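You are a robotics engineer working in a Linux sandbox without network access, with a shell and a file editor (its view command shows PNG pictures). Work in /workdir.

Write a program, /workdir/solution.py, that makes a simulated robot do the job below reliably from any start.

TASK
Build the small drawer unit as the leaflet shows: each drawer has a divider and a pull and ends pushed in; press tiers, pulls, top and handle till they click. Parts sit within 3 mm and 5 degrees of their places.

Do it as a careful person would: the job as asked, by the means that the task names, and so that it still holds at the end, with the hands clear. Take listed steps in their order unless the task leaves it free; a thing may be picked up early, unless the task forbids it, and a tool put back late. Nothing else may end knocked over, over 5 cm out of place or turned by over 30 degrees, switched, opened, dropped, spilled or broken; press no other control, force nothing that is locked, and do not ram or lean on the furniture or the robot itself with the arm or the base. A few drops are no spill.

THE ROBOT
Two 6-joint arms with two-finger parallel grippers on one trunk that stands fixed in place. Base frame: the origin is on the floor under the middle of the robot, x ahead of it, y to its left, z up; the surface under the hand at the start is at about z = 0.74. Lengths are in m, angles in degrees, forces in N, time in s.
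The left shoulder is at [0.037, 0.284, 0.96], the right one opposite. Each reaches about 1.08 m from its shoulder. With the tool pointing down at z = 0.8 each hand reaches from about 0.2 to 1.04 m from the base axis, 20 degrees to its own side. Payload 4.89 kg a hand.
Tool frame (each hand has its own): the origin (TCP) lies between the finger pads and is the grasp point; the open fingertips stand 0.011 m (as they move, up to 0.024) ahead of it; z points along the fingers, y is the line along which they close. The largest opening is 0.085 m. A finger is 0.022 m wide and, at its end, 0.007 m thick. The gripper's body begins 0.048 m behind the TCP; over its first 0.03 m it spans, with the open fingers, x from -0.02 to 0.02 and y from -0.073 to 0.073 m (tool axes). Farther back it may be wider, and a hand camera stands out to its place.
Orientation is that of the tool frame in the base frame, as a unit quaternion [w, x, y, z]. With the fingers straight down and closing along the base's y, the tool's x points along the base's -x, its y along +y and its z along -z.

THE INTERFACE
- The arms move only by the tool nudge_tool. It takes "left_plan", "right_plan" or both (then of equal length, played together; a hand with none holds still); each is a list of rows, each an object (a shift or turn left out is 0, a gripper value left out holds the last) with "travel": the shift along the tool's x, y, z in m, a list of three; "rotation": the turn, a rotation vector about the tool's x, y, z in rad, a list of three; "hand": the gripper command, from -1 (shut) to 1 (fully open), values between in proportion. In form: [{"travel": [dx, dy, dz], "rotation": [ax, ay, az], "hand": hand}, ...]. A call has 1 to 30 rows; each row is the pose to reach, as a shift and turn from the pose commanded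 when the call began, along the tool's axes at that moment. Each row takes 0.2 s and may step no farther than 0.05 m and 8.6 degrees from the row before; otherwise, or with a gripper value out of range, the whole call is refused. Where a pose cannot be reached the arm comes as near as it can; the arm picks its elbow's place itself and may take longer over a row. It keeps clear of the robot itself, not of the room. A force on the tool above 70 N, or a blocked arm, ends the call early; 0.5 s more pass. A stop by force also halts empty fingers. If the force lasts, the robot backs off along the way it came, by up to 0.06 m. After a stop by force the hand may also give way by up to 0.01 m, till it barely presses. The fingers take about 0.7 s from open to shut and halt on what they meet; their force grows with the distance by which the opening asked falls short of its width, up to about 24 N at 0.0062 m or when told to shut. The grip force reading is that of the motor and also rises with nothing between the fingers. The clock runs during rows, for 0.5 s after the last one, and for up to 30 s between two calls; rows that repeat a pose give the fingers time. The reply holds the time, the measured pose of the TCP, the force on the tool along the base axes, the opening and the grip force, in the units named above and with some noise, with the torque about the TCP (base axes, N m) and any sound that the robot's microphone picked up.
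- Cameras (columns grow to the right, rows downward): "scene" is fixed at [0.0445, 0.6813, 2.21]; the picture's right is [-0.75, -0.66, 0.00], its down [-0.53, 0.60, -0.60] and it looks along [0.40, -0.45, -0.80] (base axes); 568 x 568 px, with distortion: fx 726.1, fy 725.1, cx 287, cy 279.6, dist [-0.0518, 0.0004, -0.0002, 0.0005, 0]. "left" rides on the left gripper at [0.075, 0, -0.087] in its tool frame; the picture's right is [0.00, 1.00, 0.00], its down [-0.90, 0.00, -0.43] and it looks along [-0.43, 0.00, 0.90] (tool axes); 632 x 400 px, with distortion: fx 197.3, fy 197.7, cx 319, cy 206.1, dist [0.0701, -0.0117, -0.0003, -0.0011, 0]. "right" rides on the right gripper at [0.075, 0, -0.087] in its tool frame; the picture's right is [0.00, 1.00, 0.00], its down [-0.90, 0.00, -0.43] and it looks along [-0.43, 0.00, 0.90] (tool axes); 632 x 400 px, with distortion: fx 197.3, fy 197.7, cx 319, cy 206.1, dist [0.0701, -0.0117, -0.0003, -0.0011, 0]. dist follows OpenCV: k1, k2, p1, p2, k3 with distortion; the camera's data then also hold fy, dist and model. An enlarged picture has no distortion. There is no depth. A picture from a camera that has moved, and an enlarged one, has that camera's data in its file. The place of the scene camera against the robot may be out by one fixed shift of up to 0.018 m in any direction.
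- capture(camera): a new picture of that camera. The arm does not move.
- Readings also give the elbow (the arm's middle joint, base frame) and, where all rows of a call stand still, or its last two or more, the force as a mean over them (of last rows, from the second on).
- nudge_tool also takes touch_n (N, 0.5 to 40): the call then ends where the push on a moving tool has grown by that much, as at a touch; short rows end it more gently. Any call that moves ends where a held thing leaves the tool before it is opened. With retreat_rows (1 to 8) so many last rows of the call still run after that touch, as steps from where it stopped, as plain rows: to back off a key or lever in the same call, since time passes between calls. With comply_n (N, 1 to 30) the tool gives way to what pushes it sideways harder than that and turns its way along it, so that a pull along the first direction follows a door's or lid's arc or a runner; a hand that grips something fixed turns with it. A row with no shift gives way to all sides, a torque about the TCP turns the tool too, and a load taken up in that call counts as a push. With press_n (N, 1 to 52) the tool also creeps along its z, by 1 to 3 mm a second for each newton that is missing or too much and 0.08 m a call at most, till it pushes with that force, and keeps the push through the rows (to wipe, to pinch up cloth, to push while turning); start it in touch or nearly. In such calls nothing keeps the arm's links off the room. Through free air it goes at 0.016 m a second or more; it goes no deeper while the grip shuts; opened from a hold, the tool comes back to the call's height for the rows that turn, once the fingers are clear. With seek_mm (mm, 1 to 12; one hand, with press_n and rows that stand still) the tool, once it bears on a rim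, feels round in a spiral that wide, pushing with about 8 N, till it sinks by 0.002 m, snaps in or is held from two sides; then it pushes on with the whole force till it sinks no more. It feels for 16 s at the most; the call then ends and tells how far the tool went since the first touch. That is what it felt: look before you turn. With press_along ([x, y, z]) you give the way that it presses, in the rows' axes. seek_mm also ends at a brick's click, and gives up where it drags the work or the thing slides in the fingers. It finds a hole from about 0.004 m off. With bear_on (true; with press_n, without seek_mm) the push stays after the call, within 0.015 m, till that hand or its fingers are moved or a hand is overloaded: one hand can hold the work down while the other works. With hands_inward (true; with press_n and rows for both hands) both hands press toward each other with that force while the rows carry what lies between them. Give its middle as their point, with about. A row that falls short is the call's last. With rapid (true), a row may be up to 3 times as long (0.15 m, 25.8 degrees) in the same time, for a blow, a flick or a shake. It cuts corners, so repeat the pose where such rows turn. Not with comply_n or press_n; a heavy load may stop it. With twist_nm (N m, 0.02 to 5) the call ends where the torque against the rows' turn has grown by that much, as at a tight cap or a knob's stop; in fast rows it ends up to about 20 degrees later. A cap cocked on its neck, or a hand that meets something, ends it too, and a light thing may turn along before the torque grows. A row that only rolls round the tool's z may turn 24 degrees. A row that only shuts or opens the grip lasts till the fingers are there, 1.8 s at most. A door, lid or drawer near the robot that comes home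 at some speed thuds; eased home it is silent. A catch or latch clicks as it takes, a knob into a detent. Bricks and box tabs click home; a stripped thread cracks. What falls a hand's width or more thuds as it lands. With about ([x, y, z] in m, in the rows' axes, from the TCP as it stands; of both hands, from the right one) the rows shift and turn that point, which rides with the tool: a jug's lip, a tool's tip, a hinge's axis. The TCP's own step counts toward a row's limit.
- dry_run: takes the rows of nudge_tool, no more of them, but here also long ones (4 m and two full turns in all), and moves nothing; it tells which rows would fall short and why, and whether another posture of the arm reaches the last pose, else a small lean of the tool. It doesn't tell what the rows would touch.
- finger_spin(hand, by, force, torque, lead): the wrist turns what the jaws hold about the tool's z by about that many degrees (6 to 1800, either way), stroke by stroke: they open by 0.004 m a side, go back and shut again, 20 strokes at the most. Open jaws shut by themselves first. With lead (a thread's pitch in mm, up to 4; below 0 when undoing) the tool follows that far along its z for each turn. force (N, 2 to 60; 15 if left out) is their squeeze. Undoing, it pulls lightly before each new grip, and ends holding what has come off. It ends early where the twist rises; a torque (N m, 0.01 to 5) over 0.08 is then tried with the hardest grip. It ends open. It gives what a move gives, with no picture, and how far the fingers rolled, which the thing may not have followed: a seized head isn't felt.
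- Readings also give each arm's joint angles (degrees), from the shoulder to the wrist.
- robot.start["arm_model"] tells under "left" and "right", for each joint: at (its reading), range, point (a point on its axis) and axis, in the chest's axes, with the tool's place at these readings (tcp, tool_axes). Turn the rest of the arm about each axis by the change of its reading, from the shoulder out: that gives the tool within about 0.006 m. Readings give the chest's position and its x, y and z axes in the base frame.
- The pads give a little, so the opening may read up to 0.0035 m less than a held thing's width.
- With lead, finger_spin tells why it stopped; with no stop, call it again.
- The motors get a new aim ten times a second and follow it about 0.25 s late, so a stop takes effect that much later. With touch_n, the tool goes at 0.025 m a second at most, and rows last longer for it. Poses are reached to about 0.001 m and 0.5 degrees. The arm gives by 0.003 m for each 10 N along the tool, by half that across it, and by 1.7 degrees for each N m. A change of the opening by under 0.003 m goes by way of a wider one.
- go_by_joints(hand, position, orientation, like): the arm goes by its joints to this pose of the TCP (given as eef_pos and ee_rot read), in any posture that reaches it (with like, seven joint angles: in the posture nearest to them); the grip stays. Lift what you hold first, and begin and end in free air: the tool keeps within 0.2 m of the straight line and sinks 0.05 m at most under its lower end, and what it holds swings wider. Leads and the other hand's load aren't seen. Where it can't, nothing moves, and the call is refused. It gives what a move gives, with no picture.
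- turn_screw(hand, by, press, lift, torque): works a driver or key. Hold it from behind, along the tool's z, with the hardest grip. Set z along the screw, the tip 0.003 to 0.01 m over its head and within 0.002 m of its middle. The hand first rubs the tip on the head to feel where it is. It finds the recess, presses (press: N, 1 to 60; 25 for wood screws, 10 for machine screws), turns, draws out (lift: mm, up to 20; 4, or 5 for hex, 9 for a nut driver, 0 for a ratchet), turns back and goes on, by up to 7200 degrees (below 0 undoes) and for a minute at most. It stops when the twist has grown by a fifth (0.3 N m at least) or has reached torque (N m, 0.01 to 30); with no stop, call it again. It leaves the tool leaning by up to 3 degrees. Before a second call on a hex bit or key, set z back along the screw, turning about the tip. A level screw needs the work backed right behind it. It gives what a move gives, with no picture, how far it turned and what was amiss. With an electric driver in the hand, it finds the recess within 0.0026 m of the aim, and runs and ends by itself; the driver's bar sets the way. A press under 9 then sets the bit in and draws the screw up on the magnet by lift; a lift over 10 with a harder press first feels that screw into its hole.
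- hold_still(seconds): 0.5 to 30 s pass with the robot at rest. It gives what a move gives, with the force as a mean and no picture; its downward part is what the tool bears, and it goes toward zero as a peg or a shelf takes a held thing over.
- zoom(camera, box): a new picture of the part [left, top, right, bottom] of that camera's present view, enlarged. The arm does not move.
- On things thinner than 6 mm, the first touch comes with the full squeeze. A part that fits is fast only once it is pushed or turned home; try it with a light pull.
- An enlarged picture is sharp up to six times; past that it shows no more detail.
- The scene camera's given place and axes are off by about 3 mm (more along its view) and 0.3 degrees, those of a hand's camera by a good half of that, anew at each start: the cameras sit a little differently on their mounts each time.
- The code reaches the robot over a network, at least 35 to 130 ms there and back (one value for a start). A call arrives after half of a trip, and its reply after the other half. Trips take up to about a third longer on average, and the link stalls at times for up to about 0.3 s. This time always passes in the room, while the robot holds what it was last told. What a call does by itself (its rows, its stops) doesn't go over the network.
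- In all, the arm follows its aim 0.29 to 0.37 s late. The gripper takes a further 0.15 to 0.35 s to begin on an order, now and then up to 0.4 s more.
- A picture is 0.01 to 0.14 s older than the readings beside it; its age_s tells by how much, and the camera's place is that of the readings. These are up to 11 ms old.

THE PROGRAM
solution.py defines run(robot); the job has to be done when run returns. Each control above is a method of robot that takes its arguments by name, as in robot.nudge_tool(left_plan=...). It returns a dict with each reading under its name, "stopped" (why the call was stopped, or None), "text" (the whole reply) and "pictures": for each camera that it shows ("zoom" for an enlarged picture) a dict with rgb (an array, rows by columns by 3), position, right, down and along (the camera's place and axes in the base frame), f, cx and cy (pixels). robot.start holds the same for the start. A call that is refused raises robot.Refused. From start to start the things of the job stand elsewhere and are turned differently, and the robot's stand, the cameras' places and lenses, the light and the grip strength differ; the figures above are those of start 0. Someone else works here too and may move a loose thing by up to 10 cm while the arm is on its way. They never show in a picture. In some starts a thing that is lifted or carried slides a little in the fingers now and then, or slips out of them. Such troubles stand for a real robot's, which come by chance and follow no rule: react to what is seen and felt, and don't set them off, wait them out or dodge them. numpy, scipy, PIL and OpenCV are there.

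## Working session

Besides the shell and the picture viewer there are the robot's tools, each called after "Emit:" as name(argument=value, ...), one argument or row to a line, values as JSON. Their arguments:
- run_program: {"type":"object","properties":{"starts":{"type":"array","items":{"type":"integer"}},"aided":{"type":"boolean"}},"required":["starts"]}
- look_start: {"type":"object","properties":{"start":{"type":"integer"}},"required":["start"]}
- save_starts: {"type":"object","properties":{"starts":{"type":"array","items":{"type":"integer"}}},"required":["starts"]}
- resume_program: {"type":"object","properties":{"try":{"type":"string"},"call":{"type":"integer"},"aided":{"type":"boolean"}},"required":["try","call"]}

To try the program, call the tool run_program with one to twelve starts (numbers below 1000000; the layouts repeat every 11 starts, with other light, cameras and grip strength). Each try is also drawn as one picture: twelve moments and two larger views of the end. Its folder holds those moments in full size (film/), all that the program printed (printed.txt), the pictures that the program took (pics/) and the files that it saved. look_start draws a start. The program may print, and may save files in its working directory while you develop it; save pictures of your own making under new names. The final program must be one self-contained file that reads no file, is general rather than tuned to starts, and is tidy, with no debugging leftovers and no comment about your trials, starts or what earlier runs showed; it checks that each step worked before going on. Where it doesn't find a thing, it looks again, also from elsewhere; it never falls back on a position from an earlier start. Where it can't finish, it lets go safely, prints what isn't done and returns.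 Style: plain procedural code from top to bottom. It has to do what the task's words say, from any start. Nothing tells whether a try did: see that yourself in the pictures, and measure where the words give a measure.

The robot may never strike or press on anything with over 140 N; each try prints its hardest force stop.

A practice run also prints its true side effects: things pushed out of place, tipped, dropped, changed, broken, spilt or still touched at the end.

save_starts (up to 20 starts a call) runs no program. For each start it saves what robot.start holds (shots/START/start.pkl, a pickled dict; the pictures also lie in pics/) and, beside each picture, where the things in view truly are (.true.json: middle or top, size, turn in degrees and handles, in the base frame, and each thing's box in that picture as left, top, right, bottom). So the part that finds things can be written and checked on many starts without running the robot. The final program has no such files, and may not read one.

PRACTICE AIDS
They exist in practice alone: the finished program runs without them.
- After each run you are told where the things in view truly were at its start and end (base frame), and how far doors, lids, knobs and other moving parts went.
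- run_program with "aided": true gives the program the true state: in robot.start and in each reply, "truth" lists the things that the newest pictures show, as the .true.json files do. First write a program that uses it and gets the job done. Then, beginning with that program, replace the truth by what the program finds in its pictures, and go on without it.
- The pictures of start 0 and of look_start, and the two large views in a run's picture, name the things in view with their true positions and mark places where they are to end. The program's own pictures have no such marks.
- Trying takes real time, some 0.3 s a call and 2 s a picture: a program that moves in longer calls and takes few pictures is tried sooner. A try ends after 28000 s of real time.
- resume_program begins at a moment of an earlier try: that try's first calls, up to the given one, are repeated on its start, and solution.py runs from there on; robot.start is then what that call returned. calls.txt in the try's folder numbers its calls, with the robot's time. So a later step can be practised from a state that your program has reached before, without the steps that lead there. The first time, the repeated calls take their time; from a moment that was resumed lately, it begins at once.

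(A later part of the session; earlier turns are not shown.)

```bash
cd /workdir && cat dev/p3_move.py dev/p4_find.py dev/p5_job.py
```

```text
# ------------------------------------------------------------ keeping clear

@functools.lru_cache(maxsize=None)
def gripper_skin(millimetres):
    """Points on the gripper at an opening, and the extra room that each of them needs."""
    boxes = gripper_boxes(millimetres * MM)
    is_tip = np.isin(np.arange(len(boxes)), (0, 1, 2, 5, 6, 7))
    tips, rest = box_skin(boxes[is_tip], 0.006), box_skin(boxes[~is_tip], 0.016)
    return np.vstack([tips, rest]), np.r_[np.zeros(len(tips)), np.full(len(rest), 0.005)]


def others_than(*parts):
    return [other for other in world["parts"] if other["pose"] is not None
            and all(other["name"] != part["name"] for part in parts if part is not None)]


def gap_to_parts(points, parts, within=0.03):
    gaps = np.full(len(points), within)
    for part in parts:
        local = carry(inverse(part["pose"]), points)
        near = ((local > part["shape"]["low"] - within) & (local < part["shape"]["high"] + within)).all(1)
        if near.any():
            gaps[near] = np.minimum(gaps[near], box_distance(local[near], part["shape"]["boxes"]))
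    return gaps


def gap_to_room(points):
    """The distance from what stands on the table and is no part."""
    levels = np.clip((points[:, 2] - world["table"]) / MAP_STEP, 0, world["room"].shape[2] - 1).astype(int)
    return map_value(world["room"], points, levels) - 0.008


def arm_balls(hand, tool):
    """The arm and its hand as balls: their middles and radii."""
    joints = posture(hand, tool)[2]
    links = [np.linspace(a, b, count) for a, b, count in zip(joints, joints[1:], (8, 3, 3, 3))]
    radii = np.r_[[0.05] * 8, [0.06] * 6, [0.045] * 3, 0.075, 0.035, 0.04]
    return np.vstack(links + [carry(tool, [(0, 0, -0.07), (0, 0, -0.005), (0.082, 0, -0.106)])]), radii


def clearance(tool, opening, parts, load=None):
    """How near the hand, its wrist and its load come to the table, the room and the given parts."""
    points, extra = gripper_skin(round(opening / MM))
    if load is not None:
        points = np.vstack([points, carry(load["grip"], load["shape"]["skin"])])
        extra = np.r_[extra, np.zeros(len(points) - len(extra))]
    points = carry(tool, points)
    gaps = np.minimum(np.minimum(points[:, 2] - world["table"], gap_to_room(points)), gap_to_parts(points, parts))
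    wrist = carry(tool, [(0, 0, -0.16), (0, 0, -0.2), (0, 0, -0.25)])
    return min((gaps - extra).min(), gap_to_room(wrist).min() - 0.05, gap_to_parts(wrist, parts, 0.1).min() - 0.05)


def gap_between_arms(hand, tool, other_tool):
    balls = []
    for each, frame in ((hand, tool), (OTHER[hand], other_tool)):
        middles, radii = arm_balls(each, frame)
        load = world["held"][each]
        if load is not None:
            skin = carry(frame @ load["grip"], load["shape"]["skin"][::7])
            middles, radii = np.vstack([middles, skin]), np.r_[radii, np.full(len(skin), 0.01)]
        balls.append((middles, radii))
    (first, first_radii), (second, second_radii) = balls
    return (np.linalg.norm(first[:, None] - second, axis=2) - first_radii[:, None] - second_radii).min()


def strain(hand, tool):
    """A cost that rises toward the arm's limits, and is endless beyond them."""
    spare, roll, _ = posture(hand, tool)
    cost = np.maximum(0, 0.04 - spare) / 0.02 + np.maximum(0, np.abs(roll) - 100) / 100
    return np.where((spare < LEAST_SPARE) | (spare > 0.5) | (np.abs(roll) > 165), np.inf, cost)


# ------------------------------------------------------------------ routes

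def lean_and_yaw(tool):
    """A tool's turn as a lean, a rotation vector that is level, after a yaw."""
    axis = np.cross(-UP, tool[:3, 2])
    lean = axis / (np.linalg.norm(axis) + 1e-12) * np.arccos(np.clip(-tool[2, 2], -1, 1))
    return lean, yaw_of(Rotation.from_rotvec(-lean).as_matrix() @ tool[:3, :3] @ DOWN)


def swing(hand, start, goal):
    """Rows along a straight line, with the wrist rolling the way that keeps it inside its range."""
    (start_lean, start_yaw), (goal_lean, goal_yaw) = lean_and_yaw(start), lean_and_yaw(goal)
    options = []
    for yaw in wrapped(goal_yaw - start_yaw) + np.array([0, -360, 360]):
        angle = np.hypot(yaw, np.degrees(np.linalg.norm(goal_lean - start_lean)))
        count = int(max(np.ceil(apart(start, goal)[0] / 0.04), np.ceil(angle / 7.5), 1))
        path = [pose(start[:3, 3] + share * (goal[:3, 3] - start[:3, 3]),
                     Rotation.from_rotvec(start_lean + share * (goal_lean - start_lean)).as_matrix()
                     @ tool_axes(start_yaw + share * yaw)) for share in np.arange(1, count + 1) / count]
        options.append((np.abs(np.diff([posture(hand, tool)[1] for tool in [start] + path])).max() > 180, abs(yaw), path))
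        if not options[-1][0]:
            break
    return min(options, key=lambda option: option[:2])[2]


def within_reach(hand, tool):
    out = np.r_[tool[:2, 3] - world["arms"][hand]["base"][:2], 0]
    return shifted(tool, out / np.linalg.norm(out) * min(0, 1.1 * (posture(hand, tool)[0] - 0.9 * LEAST_SPARE)))


def route(hand, goal, opening):
    """The lowest path up, across and down to the goal that keeps clear of everything, or None."""
    start, load = world["aim"][hand], world["held"][hand]
    parts = others_than(load)
    needs = [min(0.012, clearance(end, opening, parts, load) - 0.002) for end in (start, goal)]
    lowest = min(start[2, 3], goal[2, 3])
    for height in (lowest, *(max(start[2, 3], goal[2, 3]) + np.array([0, 0.025, 0.05, 0.08, 0.12, 0.17, 0.23]))):
        tops = [within_reach(hand, shifted(end, max(0, height - end[2, 3]) * UP)) for end in (start, goal)]
        legs = [straight(start, tops[0]), [within_reach(hand, tool) for tool in swing(hand, *tops)], straight(tops[1], goal)]
        path, last = [], start
        for tool in sum(legs, []):
            if apart(last, tool)[0] > 0.2 * MM or apart(last, tool)[1] > 0.05:
                path += straight(last, tool, 0.048, 8.3)
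                last = tool
        checks = [start] + path
        checks = checks[1:] + [between(a, b, 0.5) for a, b in zip(checks, checks[1:])]
        if all(clearance(tool, opening, parts, load) >= min(
                need + 0.3 * np.linalg.norm((tool - end)[:2, 3]) + 0.002 * max(0, apart(tool, end)[1] - 2)
                for need, end in zip(needs + [0.012], (start, goal, tool))) for tool in checks):
            return path[:-1] + [between(([start] + path)[-2], goal, 0.8), goal] if path else [goal]
    return None


def resting_tool(hand):
    return pose((0.6, 0.42 * SIDE[hand], world["table"] + 0.3), tool_axes(0))


def travel(hand, goal, opening=None):
    """Takes a hand to a pose in free air; the other hand gives way first if it has to."""
    other = OTHER[hand]
    path = route(hand, goal, max(opening_of(hand), opening or 0))
    if path is None:
        raise RuntimeError("no free way for the %s hand" % hand)
    if min(gap_between_arms(hand, tool, world["aim"][other]) for tool in path) < 0.03:
        retreat = route(other, resting_tool(other), opening_of(other))
        if retreat is None or play({other: retreat}):
            raise RuntimeError("the %s hand could not give way" % other)
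    stopped = play({hand: path}, opening)
    if stopped:
        raise RuntimeError("the %s hand was stopped on its way: %s" % (hand, stopped))


def watch(hand, parts, distance=0.32):
    """Takes a hand's camera to where it sees the parts well, clear of the other hand."""
    point = np.mean([centre_of(part) for part in parts], axis=0)
    other = OTHER[hand]
    lens = {"hand": hand, "f": 200.0, "cx": 316, "cy": 200, "rgb": np.zeros((400, 632))}
    options = []
    for tilt in (25, 0):
        for yaw in range(0, 360, 30):
            tool = viewing_pose(point, yaw, tilt, distance)
            if (np.isinf(strain(hand, tool)) or gap_between_arms(hand, tool, world["aim"][other]) < 0.05
                    or clearance(tool, opening_of(hand), others_than()) < 0.015):
                continue
            view = dict(lens, given=tool @ pose(CAMERA_AT, CAMERA_AXES),
                        grippers=[(tool, opening_of(hand)), (world["aim"][other], opening_of(other))])
            shares = [len(edge_samples([part], np.eye(4), view, 4)[0]) * 4 / len(part["shape"]["points"]) for part in parts]
            shift, angle = apart(world["aim"][hand], tool)
            options.append((0.3 * shift + 0.001 * angle + 0.2 * strain(hand, tool) - 0.004 * tilt
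                            - 0.3 * np.log(np.array(shares) + 0.02).mean(), tool))
    if options:
        travel(hand, min(options, key=lambda option: option[0])[1])
    return bool(options)


# ------------------------------------------------------------------ grasps

def pinch_sites(kind):
    """Where fingertips may close on an upright part: their middle in mm, the axis they close along, the width, a cost."""
    sites = {
        "tier": [((side * 47.5, y, 18), 0, 3, abs(y) / 30) for side in (-1, 1) for y in (4, -16, 24)]
        + [((x, 63.5, 18), 1, 3, 0.3 + abs(x) / 30) for x in (0, -20, 20)],
        "drawer": [((x, -61.8, 7), 1, 2.4, abs(x) / 30) for x in (0, -24, 24)]
        + [((x, 61.8, 10), 1, 2.4, 1 + abs(x) / 30) for x in (0, -20, 20)]
        + [((side * 43.8, y, 10), 0, 2.4, abs(y) / 30) for side in (-1, 1) for y in (-10, -30, 34)],
        "pull": [((0, 0, 3), 1, 24, 0), ((0, -9.5, 3), 0, 13.3, 2), ((0, 7, 3), 0, 31.8, 1)],
        "divider": [((x, 0, 14), 1, 2.9, abs(x) / 15) for x in (0, -12, 12, -22, 22)],
        "tray": [((x, side * 63.5, 5), 1, 3, abs(x) / 30) for side in (-1, 1) for x in (0, -20, 20)]
        + [((side * 47.5, y, 5), 0, 3, abs(y) / 40) for side in (-1, 1) for y in (-22, 22)],
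        "handle": [((x, 0, 27), 1, 10.6, abs(x) / 15) for x in (0, -12, 12)] + [((0, 0, 26), 0, 71.4, 1.5)]}
    return sites[kind]


@functools.lru_cache(maxsize=None)
def grasps_of(kind):
    """The tool poses, in the part's frame, at which the fingers fit round a pinch site."""
    grasps = []
    for point, axis, width, cost in pinch_sites(kind):
        opening = min(FULL_OPENING, (width + 11) * MM)
        for yaw in (0, 180):
            for tilt in range(-60, 61, 5):
                axes = tool_axes(yaw + (90 if axis == 0 else 0), tilt)
                tip = np.array(point) * MM + UP * 0.009 * abs(np.sin(np.radians(tilt)))
                tool = pose(tip - axes[:, 2] * tip_ahead(width * MM), axes)
                points, extra = gripper_skin(round(opening / MM))
                if (box_distance(carry(tool, points), SHAPES[kind]["boxes"]) - extra / 2).min() > 0.0012:
                    grasps.append({"tool": tool, "width": width * MM, "opening": opening, "tilt": abs(tilt),
                                   "cost": cost + abs(tilt) / 12})
    return grasps


def lifted(part, place, tool):
    """The tool straight above, with its fingertips over the part at that place and over all loose parts."""
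    top = max(carry(place, part["shape"]["corners"])[:, 2].max() + 0.012, world["table"] + 0.068)
    return shifted(tool, UP * max(0.02, top - carry(tool, gripper_skin(20)[0])[:, 2].min()))


def fingers_fit(part, place, grasp, parts):
    """Whether the open hand gets down to its grasp on a part at that place, and up again."""
    tool = place @ grasp["tool"]
    top = lifted(part, place, tool)
    return all(clearance(between(tool, top, share), grasp["opening"], parts) > 0.0018 for share in (0, 0.3, 0.6, 1))


def plan_move(part, places, hands=HANDS, steepest=60, on_the_way=np.eye(4), extra=0.0):
    """The best hand, grasp and place for taking a part to one of the places, or None."""
    grasps = [grasp for grasp in grasps_of(part["kind"]) if grasp["tilt"] <= steepest]
    tools = np.array([grasp["tool"] for grasp in grasps])
    picks, puts = part["pose"] @ tools, np.array(places)[:, None] @ tools
    hovers = (np.array(places) @ on_the_way)[:, None] @ tools
    swings = np.arccos(np.clip(((picks[..., :3, :3] * puts[..., :3, :3]).sum((-1, -2)) - 1) / 2, -1, 1))
    costs = np.array([np.array([grasp["cost"] for grasp in grasps]) + np.reshape(extra, (-1, 1)) + swings / 7
                      + np.maximum(strain(hand, picks), strain(hand, shifted(picks, 0.07 * UP)))
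                      + np.maximum(strain(hand, puts), strain(hand, shifted(hovers, 0.06 * UP)))
                      + 2 * np.maximum(0, -SIDE[hand] * picks[:, 1, 3]) for hand in hands])
    parts, can_pick, tests = others_than(part), {}, 0
    for index in np.argsort(costs, axis=None):
        h, p, g = np.unravel_index(index, costs.shape)
        if np.isinf(costs[h, p, g]) or tests > 600:
            break
        if g not in can_pick:
            can_pick[g] = fingers_fit(part, part["pose"], grasps[g], parts)
        if can_pick[g]:
            tests += 1
            if all(fingers_fit(part, place, grasps[g], parts) for place in (places[p], places[p] @ on_the_way)):
                return {"hand": hands[h], "grasp": grasps[g], "place": places[p], "cost": costs[h, p, g]}
    return None
# -------------------------------------------------------------- the survey

def new_part(name, kind, colour):
    part = {"name": name, "kind": kind, "colour": colour, "shape": SHAPES[kind], "pose": None, "placed": False}
    world["parts"].append(part)
    return part


def named(name):
    return next(part for part in world["parts"] if part["name"] == name)


def overview(stops):
    """Both hands take a picture at each stop: x, the left and the right y, height, yaw and tilt."""
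    pictures = []
    for x, left_y, right_y, height, yaw, tilt in stops:
        paths = {hand: swing(hand, world["aim"][hand], pose((x, y, world["table"] + height), tool_axes(yaw * SIDE[hand], tilt)))
                 for hand, y in zip(HANDS, (left_y, right_y))}
        if play({hand: path + path[-1:] for hand, path in paths.items()}):
            raise RuntimeError("the hands were stopped during the survey")
        for hand in HANDS:
            lens = world["lens"][hand]
            pictures.append(snap(hand, (lens["cx"] - 190, 0, lens["cx"] + 190, 240)))
    return pictures


def find(part, pictures, near=((0.9, 0.0), 1.0)):
    """Looks for an upright part on the table. Returns whether it was found."""
    poses = proposals(part, pictures, np.eye(3), world["table"], near, 12)
    place, quality = best_pose(part, pictures, poses)
    if quality > 0.25:
        part["pose"] = place
    return quality > 0.25


def find_racked(pictures):
    """The dividers stand in the rack's slots, and the handle in its holes or on top of it."""
    rack = named("rack")
    for index, part in enumerate(part for part in world["parts"] if part["kind"] == "divider"):
        part["pose"] = rack["pose"] @ pose((0, 0.035 * index, 0.006))
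    handle = named("handle")
    seat = rack["pose"] @ pose((0, 0.107, 0.007))
    poses = [seat] + proposals(handle, pictures, np.eye(3), world["table"] + 0.016, (seat[:3, 3], 0.06), 8)
    handle["pose"], quality = best_pose(handle, pictures, poses)
    return quality


def find_all(pictures):
    learn_table_tint(pictures)
    outline_table(pictures)
    for name, colour in (("yellow tier", "yellow"), ("purple tier", "purple"), ("grey tier", "grey")):
        new_part(name, "tier", colour)
    new_part("top tray", "tray", "white")
    for kind, colour in (("drawer", "white"), ("pull", "teal")):
        for number in (1, 2, 3):
            new_part("%s %d" % (kind, number), kind, colour)
    for part in world["parts"]:
        find(part, pictures)
    rack = new_part("rack", "rack", "wood")
    rack["shape"] = SHAPES["stocked rack"]
    find(rack, pictures)
    rack["shape"] = SHAPES["rack"]
    for number in (1, 2, 3):
        new_part("divider %d" % number, "divider", "grey")
    new_part("handle", "handle", "grey")
    return find_racked(pictures)
# ------------------------------------------------------- picking and putting

def refit(parts, pictures, shift, angle):
    """Follows standing parts to where the pictures show them. Returns how far that is."""
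    for scale in (1, 4):
        result = fit_standing(parts, pictures, scale * shift, scale * angle)
        if result["edges"] > 0.42 and result["colour"] > 0.5:
            before = parts[-1]["pose"]
            apply_move(parts, result["move"])
            return apart(before, parts[-1]["pose"])
    raise RuntimeError("the %s is not where it was" % parts[-1]["name"])


def refit_in_hand(hand, pictures):
    part, tool = world["held"][hand], tool_at(hand)
    for scale in (1, 4):
        result = fit([part], pictures, tool @ pose(0.014 * UP), (1.2 * scale, 0.4, 1.2 * scale, 1.5, 2.5 * scale, 1))
        if result["edges"] > 0.42 and result["colour"] > 0.5:
            apply_move([part], result["move"])
            part["grip"] = inverse(tool) @ part["pose"]
            return
    raise RuntimeError("the %s is not seen in the fingers" % part["name"])


def pick_up(part, plan):
    hand, grasp = plan["hand"], plan["grasp"]
    travel(hand, lifted(part, part["pose"], part["pose"] @ grasp["tool"]), grasp["opening"])
    distance, angle = refit([part], [look(hand, [part])], 2, 2)
    if distance > 0.006 or angle > 5:
        raise RuntimeError("the %s has been moved" % part["name"])
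    tool = part["pose"] @ grasp["tool"]
    top = lifted(part, part["pose"], tool)
    if play({hand: [top] + straight(top, tool, 0.005)}, touch_n=5):
        raise RuntimeError("the fingers met something on their way to the %s" % part["name"])
    set_fingers(hand, 0)
    if not -0.0045 < opening_of(hand) - grasp["width"] < 0.003 or opening_of(hand) < 0.0003:
        raise RuntimeError("the fingers did not close on the %s" % part["name"])
    part["grip"] = inverse(tool_at(hand)) @ part["pose"]
    world["held"][hand] = part
    low = carry(part["pose"], part["shape"]["corners"])[:, 2].min()
    clear = shifted(tool, UP * 0.016)
    if play({hand: straight(tool, clear, 0.004) + straight(clear, shifted(tool, UP * max(0.03, world["table"] + 0.066 - low)), 0.02)}):
        raise RuntimeError("the %s could not be lifted" % part["name"])


def let_go(hand, opening):
    part = world["held"][hand]
    world["held"][hand] = None
    set_fingers(hand, opening)
    tool = world["aim"][hand]
    if go(hand, lifted(part, part["pose"], tool), 0.015):
        raise RuntimeError("the hand could not draw back from the %s" % part["name"])


def set_down(part, plan):
    hand, place = plan["hand"], plan["place"]
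    travel(hand, shifted(place, 0.066 * UP) @ inverse(part["grip"]))
    refit_in_hand(hand, [look(hand, [part])])
    tool = place @ inverse(part["grip"])
    go(hand, shifted(tool, 0.062 * UP), 0.01)
    stopped = go(hand, shifted(tool, -0.004 * UP), 0.005, touch_n=3)
    if abs(part["pose"][2, 3] - place[2, 3]) > 0.006:
        raise RuntimeError("the %s met something above the table" % part["name"])
    let_go(hand, plan["grasp"]["opening"])
    part["pose"] = place
    refit([part], [look(hand, [part])], 2, 2)


# ------------------------------------------------------------ making room

def outline(shape, place, border=0.0):
    return cv2.convexHull(carry(place, widened(shape, border))[:, :2].astype(np.float32))


def overlap(first, second):
    return cv2.intersectConvexConvex(first, second)[0] > 1e-7


def site_outline(site):
    """The unit's ground, with the room in front that the first drawer needs."""
    return cv2.convexHull(carry(site, [(x, y, 0) for x in (-0.07, 0.07) for y in (-0.125, 0.077)])[:, :2].astype(np.float32))


def free_places(part, keep_out):
    """Places on the table where the part may stand, by how little they cost."""
    shape, taken = part["shape"], [outline(other["shape"], other["pose"]) for other in others_than(part)]
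    grid = table_grid(0.015, 0).reshape(-1, 3)
    reach = np.min([np.linalg.norm(grid[:, :2] - world["arms"][hand]["base"][:2], axis=1) for hand in HANDS], axis=0)
    half = (shape["high"] - shape["low"])[:2].min() / 2
    good = (table_margin(grid) > half + 0.025) & (gap_to_room(grid + 0.01 * UP) > half + 0.01) & (reach < 1.04)
    good &= gap_to_parts(grid + 0.002 * UP, others_than(part), 0.1) > half + 0.012
    options = []
    for point, radius in zip(grid[good], reach[good]):
        for yaw in range(0, 360, 30):
            place = upright(*point, yaw)
            corners = carry(place, shape["corners"])
            rim = outline(shape, place, 0.014)
            if (table_margin(corners).min() > 0.02 and gap_to_room(corners).min() > 0.012
                    and not any(overlap(rim, other) for other in taken + keep_out)):
                crowding = sum(overlap(outline(shape, place, border), other) for border in (0.025, 0.04) for other in taken + keep_out)
                options.append((25 * max(0, radius - 0.84) + 3 * np.linalg.norm(point - part["pose"][:3, 3]) + 0.25 * crowding
                                + 20 * max(0, 0.06 - table_margin(corners).min())
                                + abs(wrapped(yaw - yaw_of(part["pose"]))) / 300, place))
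    return sorted(options, key=lambda option: option[0])


def plan_parking(part, keep_out):
    options = free_places(part, keep_out)[:400]
    return plan_move(part, [place for _, place in options], extra=[2 * cost for cost, _ in options]) if options else None


def choose_site():
    """Where to build: near both arms, away from the table's edge, with few parts in the way."""
    grey = named("grey tier")
    options = []
    for x in np.arange(0.70, 0.811, 0.01):
        for y in np.arange(-0.12, 0.121, 0.01):
            site = upright(x, y, world["table"], -90)
            far = max(np.linalg.norm(site[:2, 3] - world["arms"][hand]["base"][:2]) for hand in HANDS)
            margin = table_margin(carry(site, grey["shape"]["corners"])).min()
            blockers = [part for part in others_than(grey) if overlap(outline(part["shape"], part["pose"]), site_outline(site))]
            if margin > 0.03 and far < 0.87 and all(part["kind"] != "rack" for part in blockers):
                options.append((len(blockers) + 20 * max(0, far - 0.81) + 20 * max(0, 0.08 - margin), site, blockers))
    return min(options, key=lambda option: option[0])[1:]
```

```bash
cd /workdir && cat dev/dbg.py dev/e1.py dev/build.py dev/off.py tmp/site.py; nproc; free -g
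```

```text
# ---- development harness
import pickle,time,traceback,re,base64,zlib
_log=open('log.txt','w'); _n=[RESUME_CALL]; _t0=time.time()
def log(*a):
    _log.write(' '.join(str(x) for x in a)+'\n'); _log.flush()
def r1(v,k=1,n=1): return np.round(np.asarray(v,float)*k,n).tolist()
def show(T): return r1(T[:3,3],1000)+r1(np.degrees(unscrew(T)[3:]),1,2)
class Spy:
    def __init__(s,robot): s.r=robot; s.start=robot.start; s.Refused=robot.Refused
    def __getattr__(s,name):
        f=getattr(s.r,name)
        def call(**k):
            rep=f(**k); _n[0]+=1
            if 'truth' in rep: _truth[:]=[rep['truth']]
            if name!='zoom':
                hands=[h for h in HANDS if h+'_plan' in k]; t=rep['text']
                snd=' '.join(l for l in t.split('\n') if 'sound' in l.lower() or 'heard' in l.lower())
                log('#%d t%.1f'%(_n[0],rep['clock']),*['%s[%d] %s F%s o%.1f'%(h[0],len(k[h+'_plan']),r1(rep[h+'_eef_pos'],1000),r1(rep.get(h+'_mean force',rep[h+'_force'])),1000*rep[h+'_opening']) for h in hands],
                    {a:b for a,b in k.items() if 'plan' not in a} or '',('STOP:'+rep['stopped'][:110]) if rep['stopped'] else '',snd)
            return rep
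        return call
_truth=[]
def save_state(tag):
    w={k:v for k,v in world.items() if k not in('robot','reply')}
    w['lens']={h:dict(v,rgb=np.zeros(v['rgb'].shape,np.uint8)) for h,v in w['lens'].items()}
    open('state_%03d.pkl'%_n[0],'wb').write(zlib.compress(pickle.dumps(w))); log('== state',_n[0],tag,'real %.0f'%(time.time()-_t0))
def load_state(robot):
    world.update(pickle.loads(zlib.decompress(base64.b64decode(RESUME_STATE)))); world.update(robot=robot,reply=robot.start)
    for p in world['parts']: p['shape']=SHAPES[p['kind']]
_fit=fit; _quiet=[0]; _k=[0]
def fit(parts,pictures,frame,spread,rough=False):
    r=_fit(parts,pictures,frame,spread,rough)
    if not _quiet[0]:
        _k[0]+=1; d=inverse(frame)@r['move']@frame
        log('  fit%d'%_k[0],'+'.join(p['name'] for p in parts),[p['hand'][0] for p in pictures],'e%.2f c%.2f'%(r['edges'],r['colour']),[len(p[1]) for p in r['pairs']],show(d))
        ims=[]
        for pic in pictures[:3]:
            im=(255*(pic['rgb']/255.)**.7).astype(np.uint8)[...,::-1].copy()
            P,uv,n=edge_samples(parts,r['move'],pic,2)
            if len(P)>1:
                st,pl=edge_peaks(pic,uv,n,3)
                for p,o in zip(uv,(st*np.exp(-.5*(pl/.8)**2)).max(1)): cv2.circle(im,tuple(np.round(p*4).astype(int)),2,(0,255,0) if o>.35 else (0,0,255),-1,cv2.LINE_AA,2)
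            ims.append(cv2.resize(im,(632,400)))
        cv2.imwrite('fit%03d.jpg'%_k[0],np.hstack(ims),[1,85])
    return r
def _hush(f):
    def g(*a,**k):
        _quiet[0]+=1
        try: return f(*a,**k)
        finally: _quiet[0]-=1
    return g
best_pose=_hush(best_pose); calibrate=_hush(calibrate)

_snap=snap; _meta=[]
def snap(hand,box):
    p=_snap(hand,box); _meta.append(dict({k:v for k,v in p.items() if k!='rgb'},call=_n[0],parts=[(q['name'],q['pose']) for q in world['parts']])); pickle.dump(_meta,open('meta.pkl','wb')); return p
_follow=follow_aim
def follow_aim(hand,path,stopped,options):
    r=_follow(hand,path,stopped,options)
    if len(world['parts']) and np.linalg.norm(tool_at(hand)[:2,3]-(.74,0))<.2: log('      err',r1(tool_at(hand)[:3,3]-world['aim'][hand][:3,3],1000),'' if r else 'LOST')
    return r
def unit_parts(): return [p for p in world['parts'] if p['placed'] and p['kind'] in('tier','tray')]
def probe(hand,part,seat,limit=20,n=24):
    for i in range(n):
        go(hand,shifted(world['aim'][hand],-0.0007*UP)); 
        log('    rel',show(inverse(seat)@part['pose']))
        if force_on(hand)[2]>limit or force_on(hand)[2]<-limit or world['reply']['stopped']: break
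def hover(part,base,rel,plan,up,way=np.eye(4)):
    hand=plan['hand']; rel=inverse(base['pose'])@plan['place']
    travel(hand,shifted(base['pose']@rel@way,up*UP)@inverse(part['grip']))
    watch(OTHER[hand],[part,base])
    pics=[look(hand,[part]),look(OTHER[hand],[part,base])]
    for q in pics: fit([part],[q],tool_at(hand)@pose(.014*UP),(1.2,.4,1.2,1.5,2.5,1)); fit_standing([base],[q],1,1)
    refit_in_hand(hand,pics); refit([base],pics,1,1)
    seat=base['pose']@rel
    go(hand,shifted(seat@way,up*UP)@inverse(part['grip']),.002)
    for i in range(4):
        go(hand,shifted(seat@way,-.003*UP)@inverse(part['grip']),.003,touch_n=3)
        log('    rel',show(inverse(seat)@part['pose']),world['reply'][hand+'_ft_torque'])
        if part['pose'][2,3]-seat[2,3]<max(.004,up*.25): break
        go(hand,shifted(seat@way,part['pose'][2,3]*UP-seat[2,3]*UP+.004*UP)@inverse(part['grip']),.002)
    return seat
def after(part,base,hand):
    pics=[look(hand,[part]),look(OTHER[hand],[part,base])]
    r=fit([part],pics,pose(centre_of(part)),(1,1,2,1.5,1.5,1)); apply_move([part],r['move']); part['placed']=True
    r=fit([base],pics,pose(centre_of(base)),(1,1,.5,.5,.5,1)); apply_move([base],r['move'])
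    log('RESULT',part['name'],show(inverse(base['pose'])@part['pose']))
def run(robot):
    robot=Spy(robot)
    try:
        begin(robot)
        pics=overview([(0.775,.36,-.16,.28,0,0),(.895,.36,-.16,.28,0,15),(.895,.10,-.42,.28,0,15),(.775,.10,-.42,.28,0,0)])
        find_all(pics)
        more=overview([(.76,.2,-.26,.16,-115,0),(.78,.2,-.26,.17,0,10),(.76,.22,-.28,.16,115,0)])
        calibrate(pics+more); map_obstacles(pics)
        log(world['table'],[r1(m*np.r_[[1000]*3,[57.3]*3],1,2) for m in world['mount'].values()])
        save_state('surveyed')
        site,bl=choose_site()
        for b in bl:
            p=plan_parking(b,[site_outline(site)]); pick_up(b,p); set_down(b,p)
        t=named('grey tier'); p=plan_move(t,[site]); pick_up(t,p); set_down(t,p); t['placed']=True
        save_state('sited')
        def best(kind,places,way=np.eye(4)):
            P=[(plan_move(c,places,steepest=35,on_the_way=way),c) for c in world['parts'] if c['kind']==kind and not c['placed']]; P.sort(key=lambda t:t[0]['cost'] if t[0] else 99); return P[0]
        way=pose((0,-.035,0))
        p,d=best('drawer',[t['pose']@pose((0,-.001,.003))],way); pick_up(d,p); h=p['hand']
        seat=hover(d,t,None,p,.055,way)
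        go(h,shifted(world['aim'][h],.0008*UP))
        z=d['pose'][2,3]-seat[2,3]
        go(h,shifted(seat,max(z,.0005)*UP)@pose((0,.001,0))@inverse(d['grip']),.004,touch_n=3)
        let_go(h,p['grasp']['opening']); after(d,t,h); save_state('drawer')
        p,u=best('pull',[d['pose']@pose((0,-.06957,.018))]); pick_up(u,p); h=p['hand']
        seat=hover(u,d,None,p,.026); probe(h,u,seat); let_go(h,p['grasp']['opening']); after(u,d,h); save_state('pull')
        q=d['pose']@pose((0,.0121,.0024))
        p,u=best('divider',[q,q@pose(axes=turn(UP,180))]); pick_up(u,p); h=p['hand']
        seat=hover(u,d,None,p,.042); probe(h,u,seat,8); let_go(h,p['grasp']['opening']); after(u,d,h); save_state('divider')
        u=named('purple tier'); p=plan_move(u,[t['pose']@pose((0,0,.044))],steepest=35); pick_up(u,p); h=p['hand']
        seat=hover(u,t,None,p,.016); probe(h,u,seat,8); let_go(h,p['grasp']['opening']); after(u,t,h); save_state('purple')
    except Exception: log(traceback.format_exc()); print('failed')
import sys,base64,glob
# usage: build.py tail [try call]
parts=['p1_base','p2_see','p3_move','p4_find','p5_job','p6_build']
import os
s='\n\n'.join(open(f'/workdir/dev/{p}.py').read() for p in parts if os.path.exists(f'/workdir/dev/{p}.py'))
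if sys.argv[1]!='final':
    st='None'; call=0
    if len(sys.argv)>2:
        call=int(sys.argv[3]); st=repr(base64.b64encode(open(glob.glob(f'/workdir/runs/{sys.argv[2]}*/state_{call:03d}.pkl')[0],'rb').read()).decode())
    s+=f'\n\nRESUME_CALL={call}\nRESUME_STATE={st}\n'+open('/workdir/dev/dbg.py').read()+open(f'/workdir/dev/{sys.argv[1]}.py').read()
open('/workdir/solution.py','w').write(s); compile(s,'s','exec')
# offline helpers
import sys,pickle,json,glob,numpy as np,cv2
def load_code(*parts):
    g={}
    exec(compile(''.join(open(f'/workdir/dev/{p}.py').read()+'\n\n' for p in parts),'code','exec'),g)
    return g
def truth(s):
    t=json.load(open(f'/workdir/shots/{s%11}/pics/000_scene.true.json'))['things']
    for c in('left','right'):
        for u in json.load(open(f'/workdir/shots/{s%11}/pics/000_{c}.true.json'))['things']:
            if not any(v['name']==u['name'] and np.allclose(v['centre'],u['centre'],atol=.002) for v in t): t.append(u)
    return t
class Fake:
    def __init__(s,start): s.start=start
def survey(g,s):
    d=pickle.load(open(f'/workdir/runs/007_start{s}/survey.pkl','rb'))
    g['begin'](Fake(d['start'])); return d['pics']
def overlay(g,pic,parts,k=2,gamma=.7):
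    im=cv2.resize((255*(pic['rgb']/255.)**gamma).astype(np.uint8)[...,::-1],None,fx=k,fy=k,interpolation=cv2.INTER_CUBIC).copy()
    for part in parts:
        if part['pose'] is None: continue
        P,uv,n=g['edge_samples']([part],np.eye(4),pic,1)
        if len(P)<2: continue
        st,pl=g['edge_peaks'](pic,uv,n,3); a=(st*np.exp(-.5*(pl/.8)**2)).max(1)
        for p,o in zip(uv,a):
            cv2.circle(im,tuple(np.round(((p+.5)*k-.5)*4).astype(int)),3,(0,255,0) if o>.35 else (0,0,255),-1,cv2.LINE_AA,2)
    return im
def mont(ims,n,out='/workdir/tmp/a.png'):
    h=max(i.shape[0] for i in ims); w=max(i.shape[1] for i in ims)
    W=np.zeros((h*((len(ims)+n-1)//n),w*n,3),np.uint8)
    for j,im in enumerate(ims):
        if im.ndim==2: im=np.dstack([im]*3)
        W[h*(j//n):h*(j//n)+im.shape[0],w*(j%n):w*(j%n)+im.shape[1]]=im
    cv2.imwrite(out,W)
def plan_view(g,w,title='',extra=(),k=380):
    A=g['AREA']; h=(w['room']==0).sum(2)
    im=np.dstack([np.clip(h*3+(h>0)*40,0,255),(w['margin']>0)*70,(w['margin']>0)*70]).astype(np.uint8)
    im=cv2.resize(im,None,fx=k*.005,fy=k*.005,interpolation=cv2.INTER_NEAREST)
    C=dict(yellow=(0,220,220),purple=(220,0,160),grey=(170,170,170),white=(255,255,255),teal=(120,220,0),wood=(0,110,200))
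    def px(P): return np.round((P[:,1::-1]-(A[2],A[0]))*k*4).astype(np.int32)
    for p in list(w['parts'])+list(extra):
        if p['pose'] is None: continue
        c=C.get(p['colour'],(0,0,255))
        cv2.polylines(im,[cv2.convexHull(px(g['carry'](p['pose'],p['shape']['corners'])))],True,c,1,cv2.LINE_AA,2)
        if p['kind'] in('tier','drawer','pull'): cv2.polylines(im,[px(g['carry'](p['pose'],[(0,0,0),(0,-.04,0)]))],False,c,1,cv2.LINE_AA,2)
    for y in(-.42,.42): cv2.circle(im,tuple(map(int,px(np.array([[.06,y,0]]))[0])),int(.925*k*4),(0,160,0),1,cv2.LINE_AA,2)
    cv2.putText(im,title,(3,18),0,.6,(0,0,255),2); return im
import zlib
def state(g,path):
    w=pickle.loads(zlib.decompress(open(path,'rb').read())); g['world'].clear(); g['world'].update(w)
    for p in w['parts']: p['shape']=g['SHAPES'][p['kind']]
def runpic(g,f,hand,opening=.085):
    p=json.load(open(f[:-4]+'.json')); p['rgb']=cv2.imread(f)[...,::-1].copy()
    U,_,V=np.linalg.svd(np.array([p['right'],p['down'],p['along']]).T); p['given']=g['pose'](p['position'],U@V); p['hand']=hand
    p['grippers']=[(p['given']@g['inverse'](g['pose'](g['CAMERA_AT'],g['CAMERA_AXES'])),opening)]; return p
import sys,time; sys.path.insert(0,'dev')
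from off import *
g=load_code('p1_base','p2_see','p3_move','p4_find','p5_job'); globals().update(g)
ims=[]
def d(p): return 'none' if p is None else '%s t%d w%.0f c%.1f'%(p['hand'][0],p['grasp']['tilt'],1000*p['grasp']['width'],p['cost'])
for s in range(11):
    world.clear(); world.update(pickle.load(open(f'tmp/w{s}.pkl','rb'))); t0=time.time()
    site,bl=choose_site(); out=[str(np.round(site[:2,3],2))]
    for b in bl:
        p=plan_parking(b,[site_outline(site)]); out.append(b['name']+' '+d(p))
        if p: b['pose']=p['place']
    p=plan_move(named('grey tier'),[site]); out.append('grey '+d(p)); named('grey tier')['pose']=site
    ims.append(plan_view(g,world,str(s),k=300)); out.append('%.0fs |'%(time.time()-t0))
    left={k:[p for p in world['parts'] if p['kind']==k] for k in('drawer','pull','divider')}
    def do(cands,places,way=np.eye(4)):
        P=[(plan_move(c,places,steepest=35,on_the_way=way),c) for c in cands]; P.sort(key=lambda t:t[0]['cost'] if t[0] else 99); p,c=P[0]
        out.append(c['kind'][:3]+' '+d(p)); cands[:]=[x for x in cands if x is not c]; c['pose']=p['place'] if p else places[0]; return c
    flip=pose(axes=turn(UP,180)); t=named('grey tier')
    for lv,nm in enumerate(('grey','purple','yellow')):
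        if lv: t=do([named(nm+' tier')],[t['pose']@pose((0,0,.044))])
        dr=do(left['drawer'],[t['pose']@pose((0,-.001,.003))],pose((0,-.035,0)))
        do(left['pull'],[dr['pose']@pose((0,-.06957,.018))])
        q=dr['pose']@pose((0,.0121,.0024)); do(left['divider'],[q,q@flip])
    q=t['pose']@pose((0,0,.044)); t=do([named('top tray')],[q,q@flip]); q=t['pose']@pose((0,0,.0043)); do([named('handle')],[q,q@flip])
    print(s,'; '.join(out),'%.0fs'%(time.time()-t0),flush=True)
mont(ims,3)
2
               total        used        free      shared  buff/cache   available
Mem:               3           0           3           0           0           3
Swap:              0           0           0
```

View /workdir/start0/pics/000_scene.png

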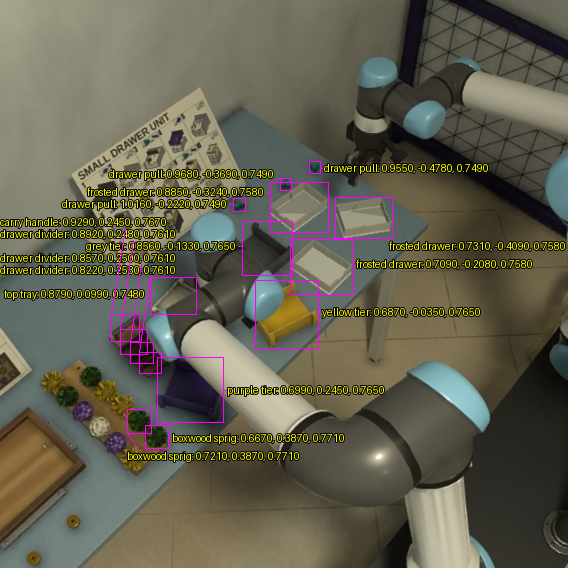

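```bash
cd /workdir && tail -50 runs/011_start5/log.txt | cut -c1-220; ls runs/002_start1/pics runs/003_start1/pics | head -60; cat shots/0/pics/000_scene.true.json | head -c 1500
```

```text
      err [0.0, 0.2, 1.8] 
    rel [-0.2, 0.2, 0.7, 0.29, -0.04, -0.24]
#66 t142.1 r[1] [670.3, -59.1, 788.2] F[-1.3, 0.1, 5.5] o23.9   
      err [0.0, 0.2, 2.5] 
    rel [-0.2, 0.2, 0.7, 0.29, -0.04, -0.24]
#67 t143.0 r[1] [670.3, -59.1, 788.2] F[-1.5, -1.3, 7.0] o23.9   
      err [0.0, 0.2, 3.2] 
    rel [-0.2, 0.2, 0.7, 0.29, -0.04, -0.24]
#68 t143.9 r[1] [670.4, -59.0, 788.2] F[-2.4, -1.2, 8.5] o23.9   
      err [0.1, 0.3, 3.9] 
    rel [-0.3, 0.3, 0.7, 0.29, -0.04, -0.24]
#69 t144.9 r[1] [670.4, -59.1, 788.1] F[-3.9, -1.3, 11.1] o23.9   
      err [0.1, 0.2, 4.5] 
    rel [-0.2, 0.3, 0.6, 0.29, -0.04, -0.24]
#70 t145.8 r[1] [670.5, -59.1, 788.1] F[-2.7, -1.3, 11.6] o23.9   
      err [0.2, 0.2, 5.2] 
    rel [-0.2, 0.4, 0.6, 0.29, -0.04, -0.24]
#71 t146.7 r[1] [670.6, -59.2, 788.1] F[-1.1, 2.3, 12.8] o23.9   
      err [0.3, 0.1, 5.9] 
    rel [-0.1, 0.5, 0.6, 0.37, 0.04, -0.24]
#72 t147.7 r[1] [670.5, -59.2, 788.0] F[-1.3, -0.4, 15.2] o23.9   
      err [0.2, 0.1, 6.5] 
    rel [-0.1, 0.4, 0.5, 0.37, 0.04, -0.24]
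#73 t148.6 r[1] [670.8, -59.0, 788.0] F[-3.3, -2.0, 16.6] o23.9   
      err [0.5, 0.3, 7.2] 
    rel [-0.3, 0.7, 0.5, 0.29, -0.04, -0.4]
#74 t149.5 r[1] [671.3, -58.7, 788.1] F[-4.3, -1.7, 18.1] o23.9   
      err [1.0, 0.6, 8.0] 
    rel [-0.6, 1.2, 0.6, 0.29, -0.04, -0.4]
#75 t150.4 r[1] [671.3, -58.6, 788.0] F[-2.8, -1.6, 19.4] o23.9   
      err [1.0, 0.7, 8.6] 
    rel [-0.7, 1.2, 0.5, 0.37, 0.04, -0.24]
#76 t151.3 r[1] [671.3, -58.6, 788.0] F[-2.9, -1.3, 19.4] o23.9   
      err [1.0, 0.7, 9.3] 
    rel [-0.7, 1.2, 0.5, 0.37, 0.04, -0.24]
#77 t152.2 r[1] [671.3, -58.5, 788.0] F[-3.0, -1.6, 20.9] o23.9   
      err [1.0, 0.8, 10.0] 
    rel [-0.8, 1.2, 0.5, 0.37, 0.04, -0.24]
#78 t153.9 r[1] [671.6, -58.6, 787.0] F[0.0, -0.0, 1.0] o35.3   
      err [0.0, 0.0, 0.0] LOST
#79 t155.6 r[5] [670.3, -59.0, 823.9] F[0.6, 0.3, 0.1] o35.3   
      err [0.0, 0.0, 0.0] LOST
Traceback (most recent call last):
  File "solution.py", line 1298, in run
    seat=hover(u,d,None,p,.026); probe(h,u,seat); let_go(h,p['grasp']['opening']); after(u,d,h); save_state('pull')
                                                  ~~~~~~^^^^^^^^^^^^^^^^^^^^^^^^^
  File "solution.py", line 1109, in let_go
    raise RuntimeError("the hand could not draw back from the %s" % part["name"])
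RuntimeError: the hand could not draw back from the pull 1

runs/002_start1/pics:
000_left.json
000_left.png
000_right.json
000_right.png
000_scene.json
000_scene.png
001_zoom.json
001_zoom.png
002_zoom.json
002_zoom.png
003_zoom.json
003_zoom.png
004_zoom.json
004_zoom.png
005_zoom.json
005_zoom.png
006_zoom.json
006_zoom.png
007_zoom.json
007_zoom.png
008_zoom.json
008_zoom.png
009_zoom.json
009_zoom.png
010_zoom.json
010_zoom.png
011_zoom.json
011_zoom.png
012_zoom.json
012_zoom.png
013_zoom.json
013_zoom.png

runs/003_start1/pics:
000_left.json
000_left.png
000_right.json
000_right.png
000_scene.json
000_scene.png
002_zoom.json
002_zoom.png
003_zoom.json
003_zoom.png
004_right.json
004_right.png
{"time_s": 0.0, "things": [{"name": "grey tier", "centre": [0.856, -0.133, 0.765], "size": [0.116, 0.13, 0.05], "yaw": 89.0, "tilt": 0, "foot_top_z": [0.74, 0.79], "box": [242, 221, 292, 275]}, {"name": "frosted drawer", "centre": [0.709, -0.208, 0.758], "size": [0.09, 0.126, 0.036], "yaw": -89.0, "tilt": 0, "foot_top_z": [0.74, 0.776], "box": [290, 239, 352, 295]}, {"name": "drawer divider", "centre": [0.822, 0.253, 0.761], "size": [0.084, 0.003, 0.03], "yaw": -94.0, "tilt": 0, "foot_top_z": [0.746, 0.776], "box": [139, 352, 161, 373]}, {"name": "frosted drawer", "centre": [0.731, -0.409, 0.758], "size": [0.09, 0.126, 0.036], "yaw": -36.0, "tilt": 0, "foot_top_z": [0.74, 0.776], "box": [335, 197, 392, 238]}, {"name": "drawer divider", "centre": [0.857, 0.25, 0.761], "size": [0.084, 0.003, 0.03], "yaw": -94.0, "tilt": 0, "foot_top_z": [0.746, 0.776], "box": [130, 342, 153, 363]}, {"name": "frosted drawer", "centre": [0.885, -0.324, 0.758], "size": [0.09, 0.126, 0.036], "yaw": 175.0, "tilt": 0, "foot_top_z": [0.74, 0.776], "box": [270, 182, 328, 232]}, {"name": "drawer divider",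 "centre": [0.892, 0.248, 0.761], "size": [0.084, 0.003, 0.03], "yaw": -94.0, "tilt": 0, "foot_top_z": [0.746, 0.776], "box": [120, 329, 147, 354]}, {"name": "purple tier", "centre": [0.699, 0.245, 0.765], "size": [0.116, 0.13, 0.05], "yaw": 116.0, "tilt": 0, "foot_top_z": [0.74, 0.79], "box": [157, 357, 223, 422]}, {"name": "yellow tier", "centre": [0.687, -0.035, 0.765], "size": [0.116, 0.13, 0.05], "
```

```bash
cd /workdir && python - <<'E'
import cv2,numpy as np
ims=[]
for s in range(11):
    im=cv2.imread(f'shots/{s}/pics/000_scene.png'); 
    ims.append(cv2.resize(im[60:300,30:330],None,fx=1.5,fy=1.5,interpolation=cv2.INTER_CUBIC))
ims.append(np.zeros_like(ims[0]))
cv2.imwrite('tmp/a.png',np.vstack([np.hstack(ims[i*4:i*4+4]) for i in range(3)]))
E
```

```text
(no output)
```

View /workdir/tmp/a.png

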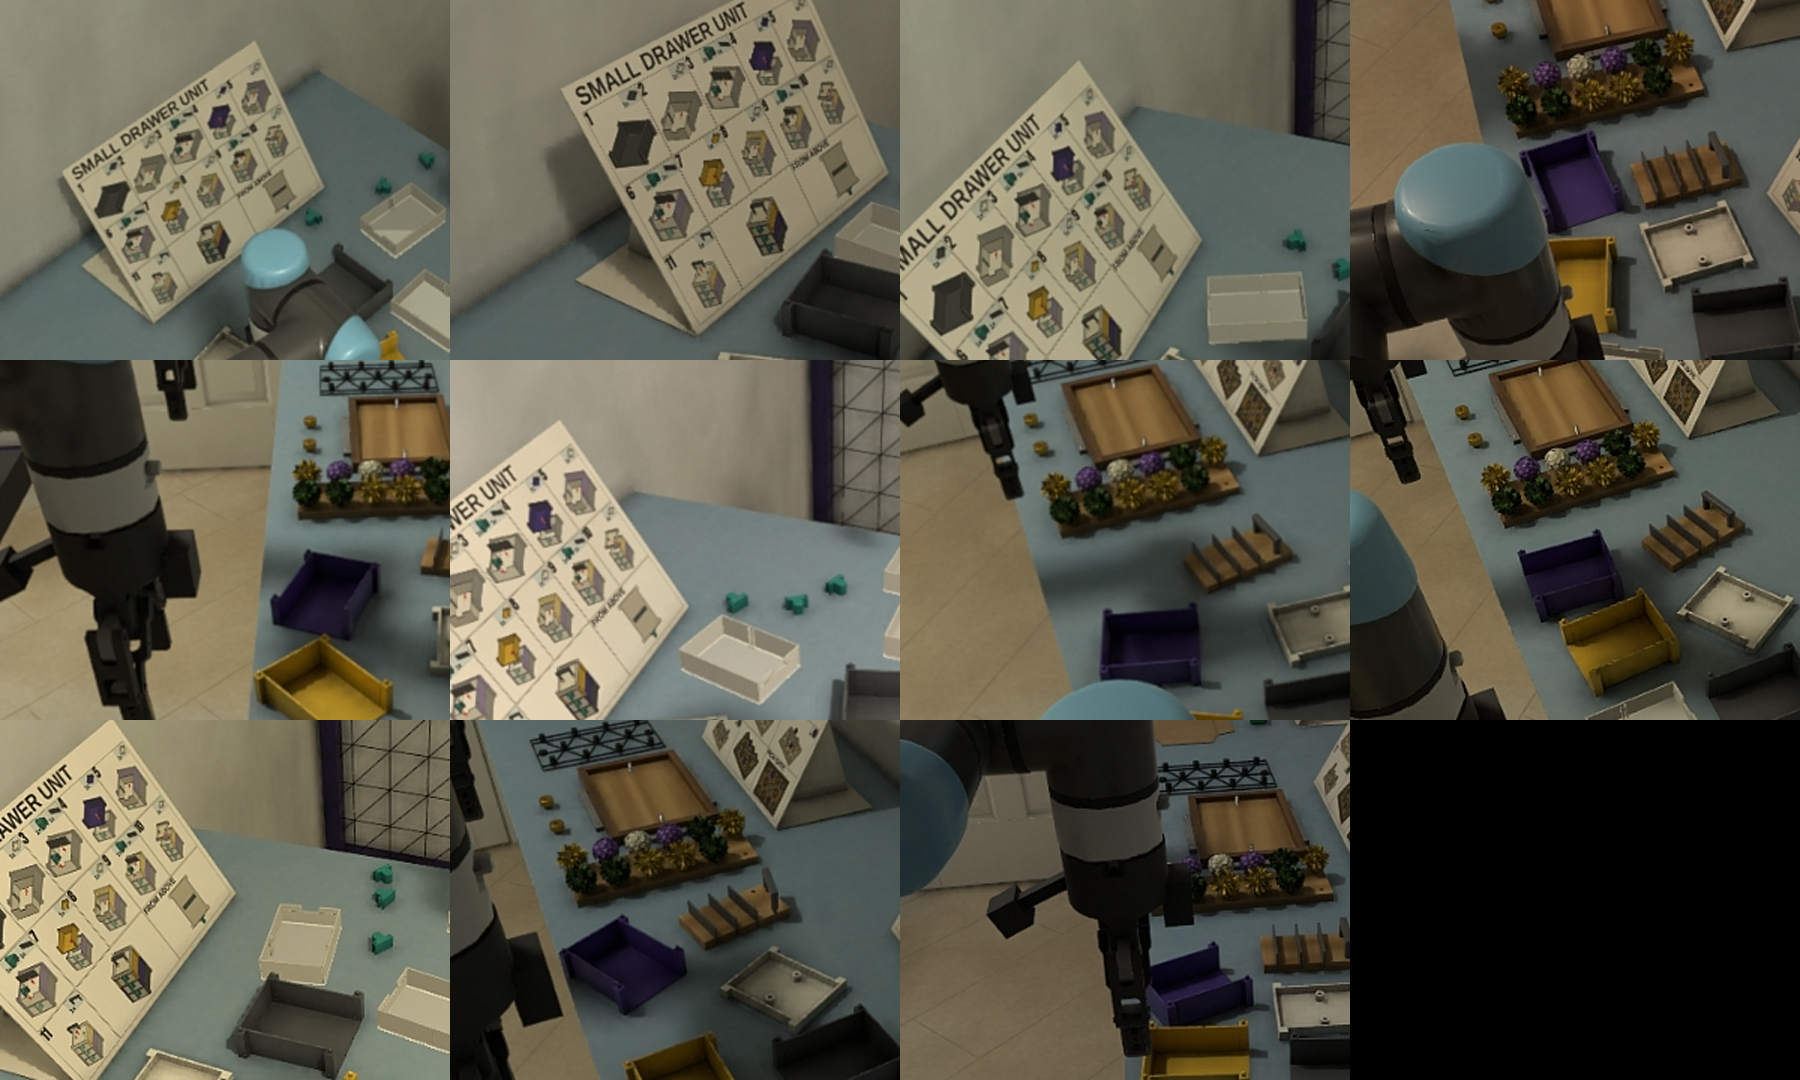

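```bash
cd /workdir && sed -n 50,70p runs/011_start5/calls.txt | cut -c1-200; grep -n "#5[5-9]\|#6[0-5]" runs/011_start5/log.txt | cut -c1-250; cat runs/011_start5/printed.txt | head -30; ls runs/011_start5
```

```text
50 117.7 s zoom
51 117.8 s zoom
52 121.7 s nudge_tool
53 121.8 s zoom
54 125.6 s nudge_tool
55 126.9 s nudge_tool
56 129.4 s nudge_tool
57 132.6 s nudge_tool
58 134.0 s nudge_tool
59 134.1 s zoom
60 134.2 s zoom
61 135.6 s nudge_tool
62 138.4 s nudge_tool
63 139.4 s nudge_tool
64 140.3 s nudge_tool
65 141.2 s nudge_tool
66 142.1 s nudge_tool
67 143.0 s nudge_tool
68 143.9 s nudge_tool
69 144.9 s nudge_tool
70 145.8 s nudge_tool
69:#55 t126.9 r[1] [857.9, -345.9, 767.0] F[0.2, 0.1, 0.1] o23.9   
70:#56 t129.4 r[9] [856.9, -345.6, 833.2] F[-0.4, 0.4, -0.1] o23.9   
71:#57 t132.6 r[12] [670.9, -60.1, 815.0] F[-0.3, 0.3, -0.3] o23.9   
73:#58 t134.0 l[3] [776.2, 61.4, 935.7] F[0.4, 0.8, -0.9] o85.3   
81:#61 t135.6 r[1] [670.7, -60.1, 814.0] F[0.9, -0.2, -0.9] o23.9   
83:#62 t138.4 r[10] [669.9, -59.2, 788.3] F[0.6, -0.4, 0.6] o23.9 {'touch_n': 3} STOP:stopped in row 10 (right hand): the force on the tool changed by as much as was asked; the commanded pose now  heard: snap
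86:#63 t139.4 r[1] [670.2, -59.2, 788.3] F[-0.5, 0.2, 3.0] o23.9   
89:#64 t140.3 r[1] [670.2, -59.2, 788.3] F[-1.3, 0.1, 2.2] o23.9   
92:#65 t141.2 r[1] [670.3, -59.1, 788.2] F[-0.7, -0.8, 5.1] o23.9   
failed
calls.txt
film
film.png
fit001.jpg
fit002.jpg
fit003.jpg
fit004.jpg
fit005.jpg
fit006.jpg
fit007.jpg
fit008.jpg
fit009.jpg
fit010.jpg
fit011.jpg
fit012.jpg
fit013.jpg
fit014.jpg
fit015.jpg
fit016.jpg
fit017.jpg
fit018.jpg
fit019.jpg
log.txt
meta.pkl
pics
printed.txt
solution.py
state_021.pkl
state_033.pkl
state_051.pkl
```

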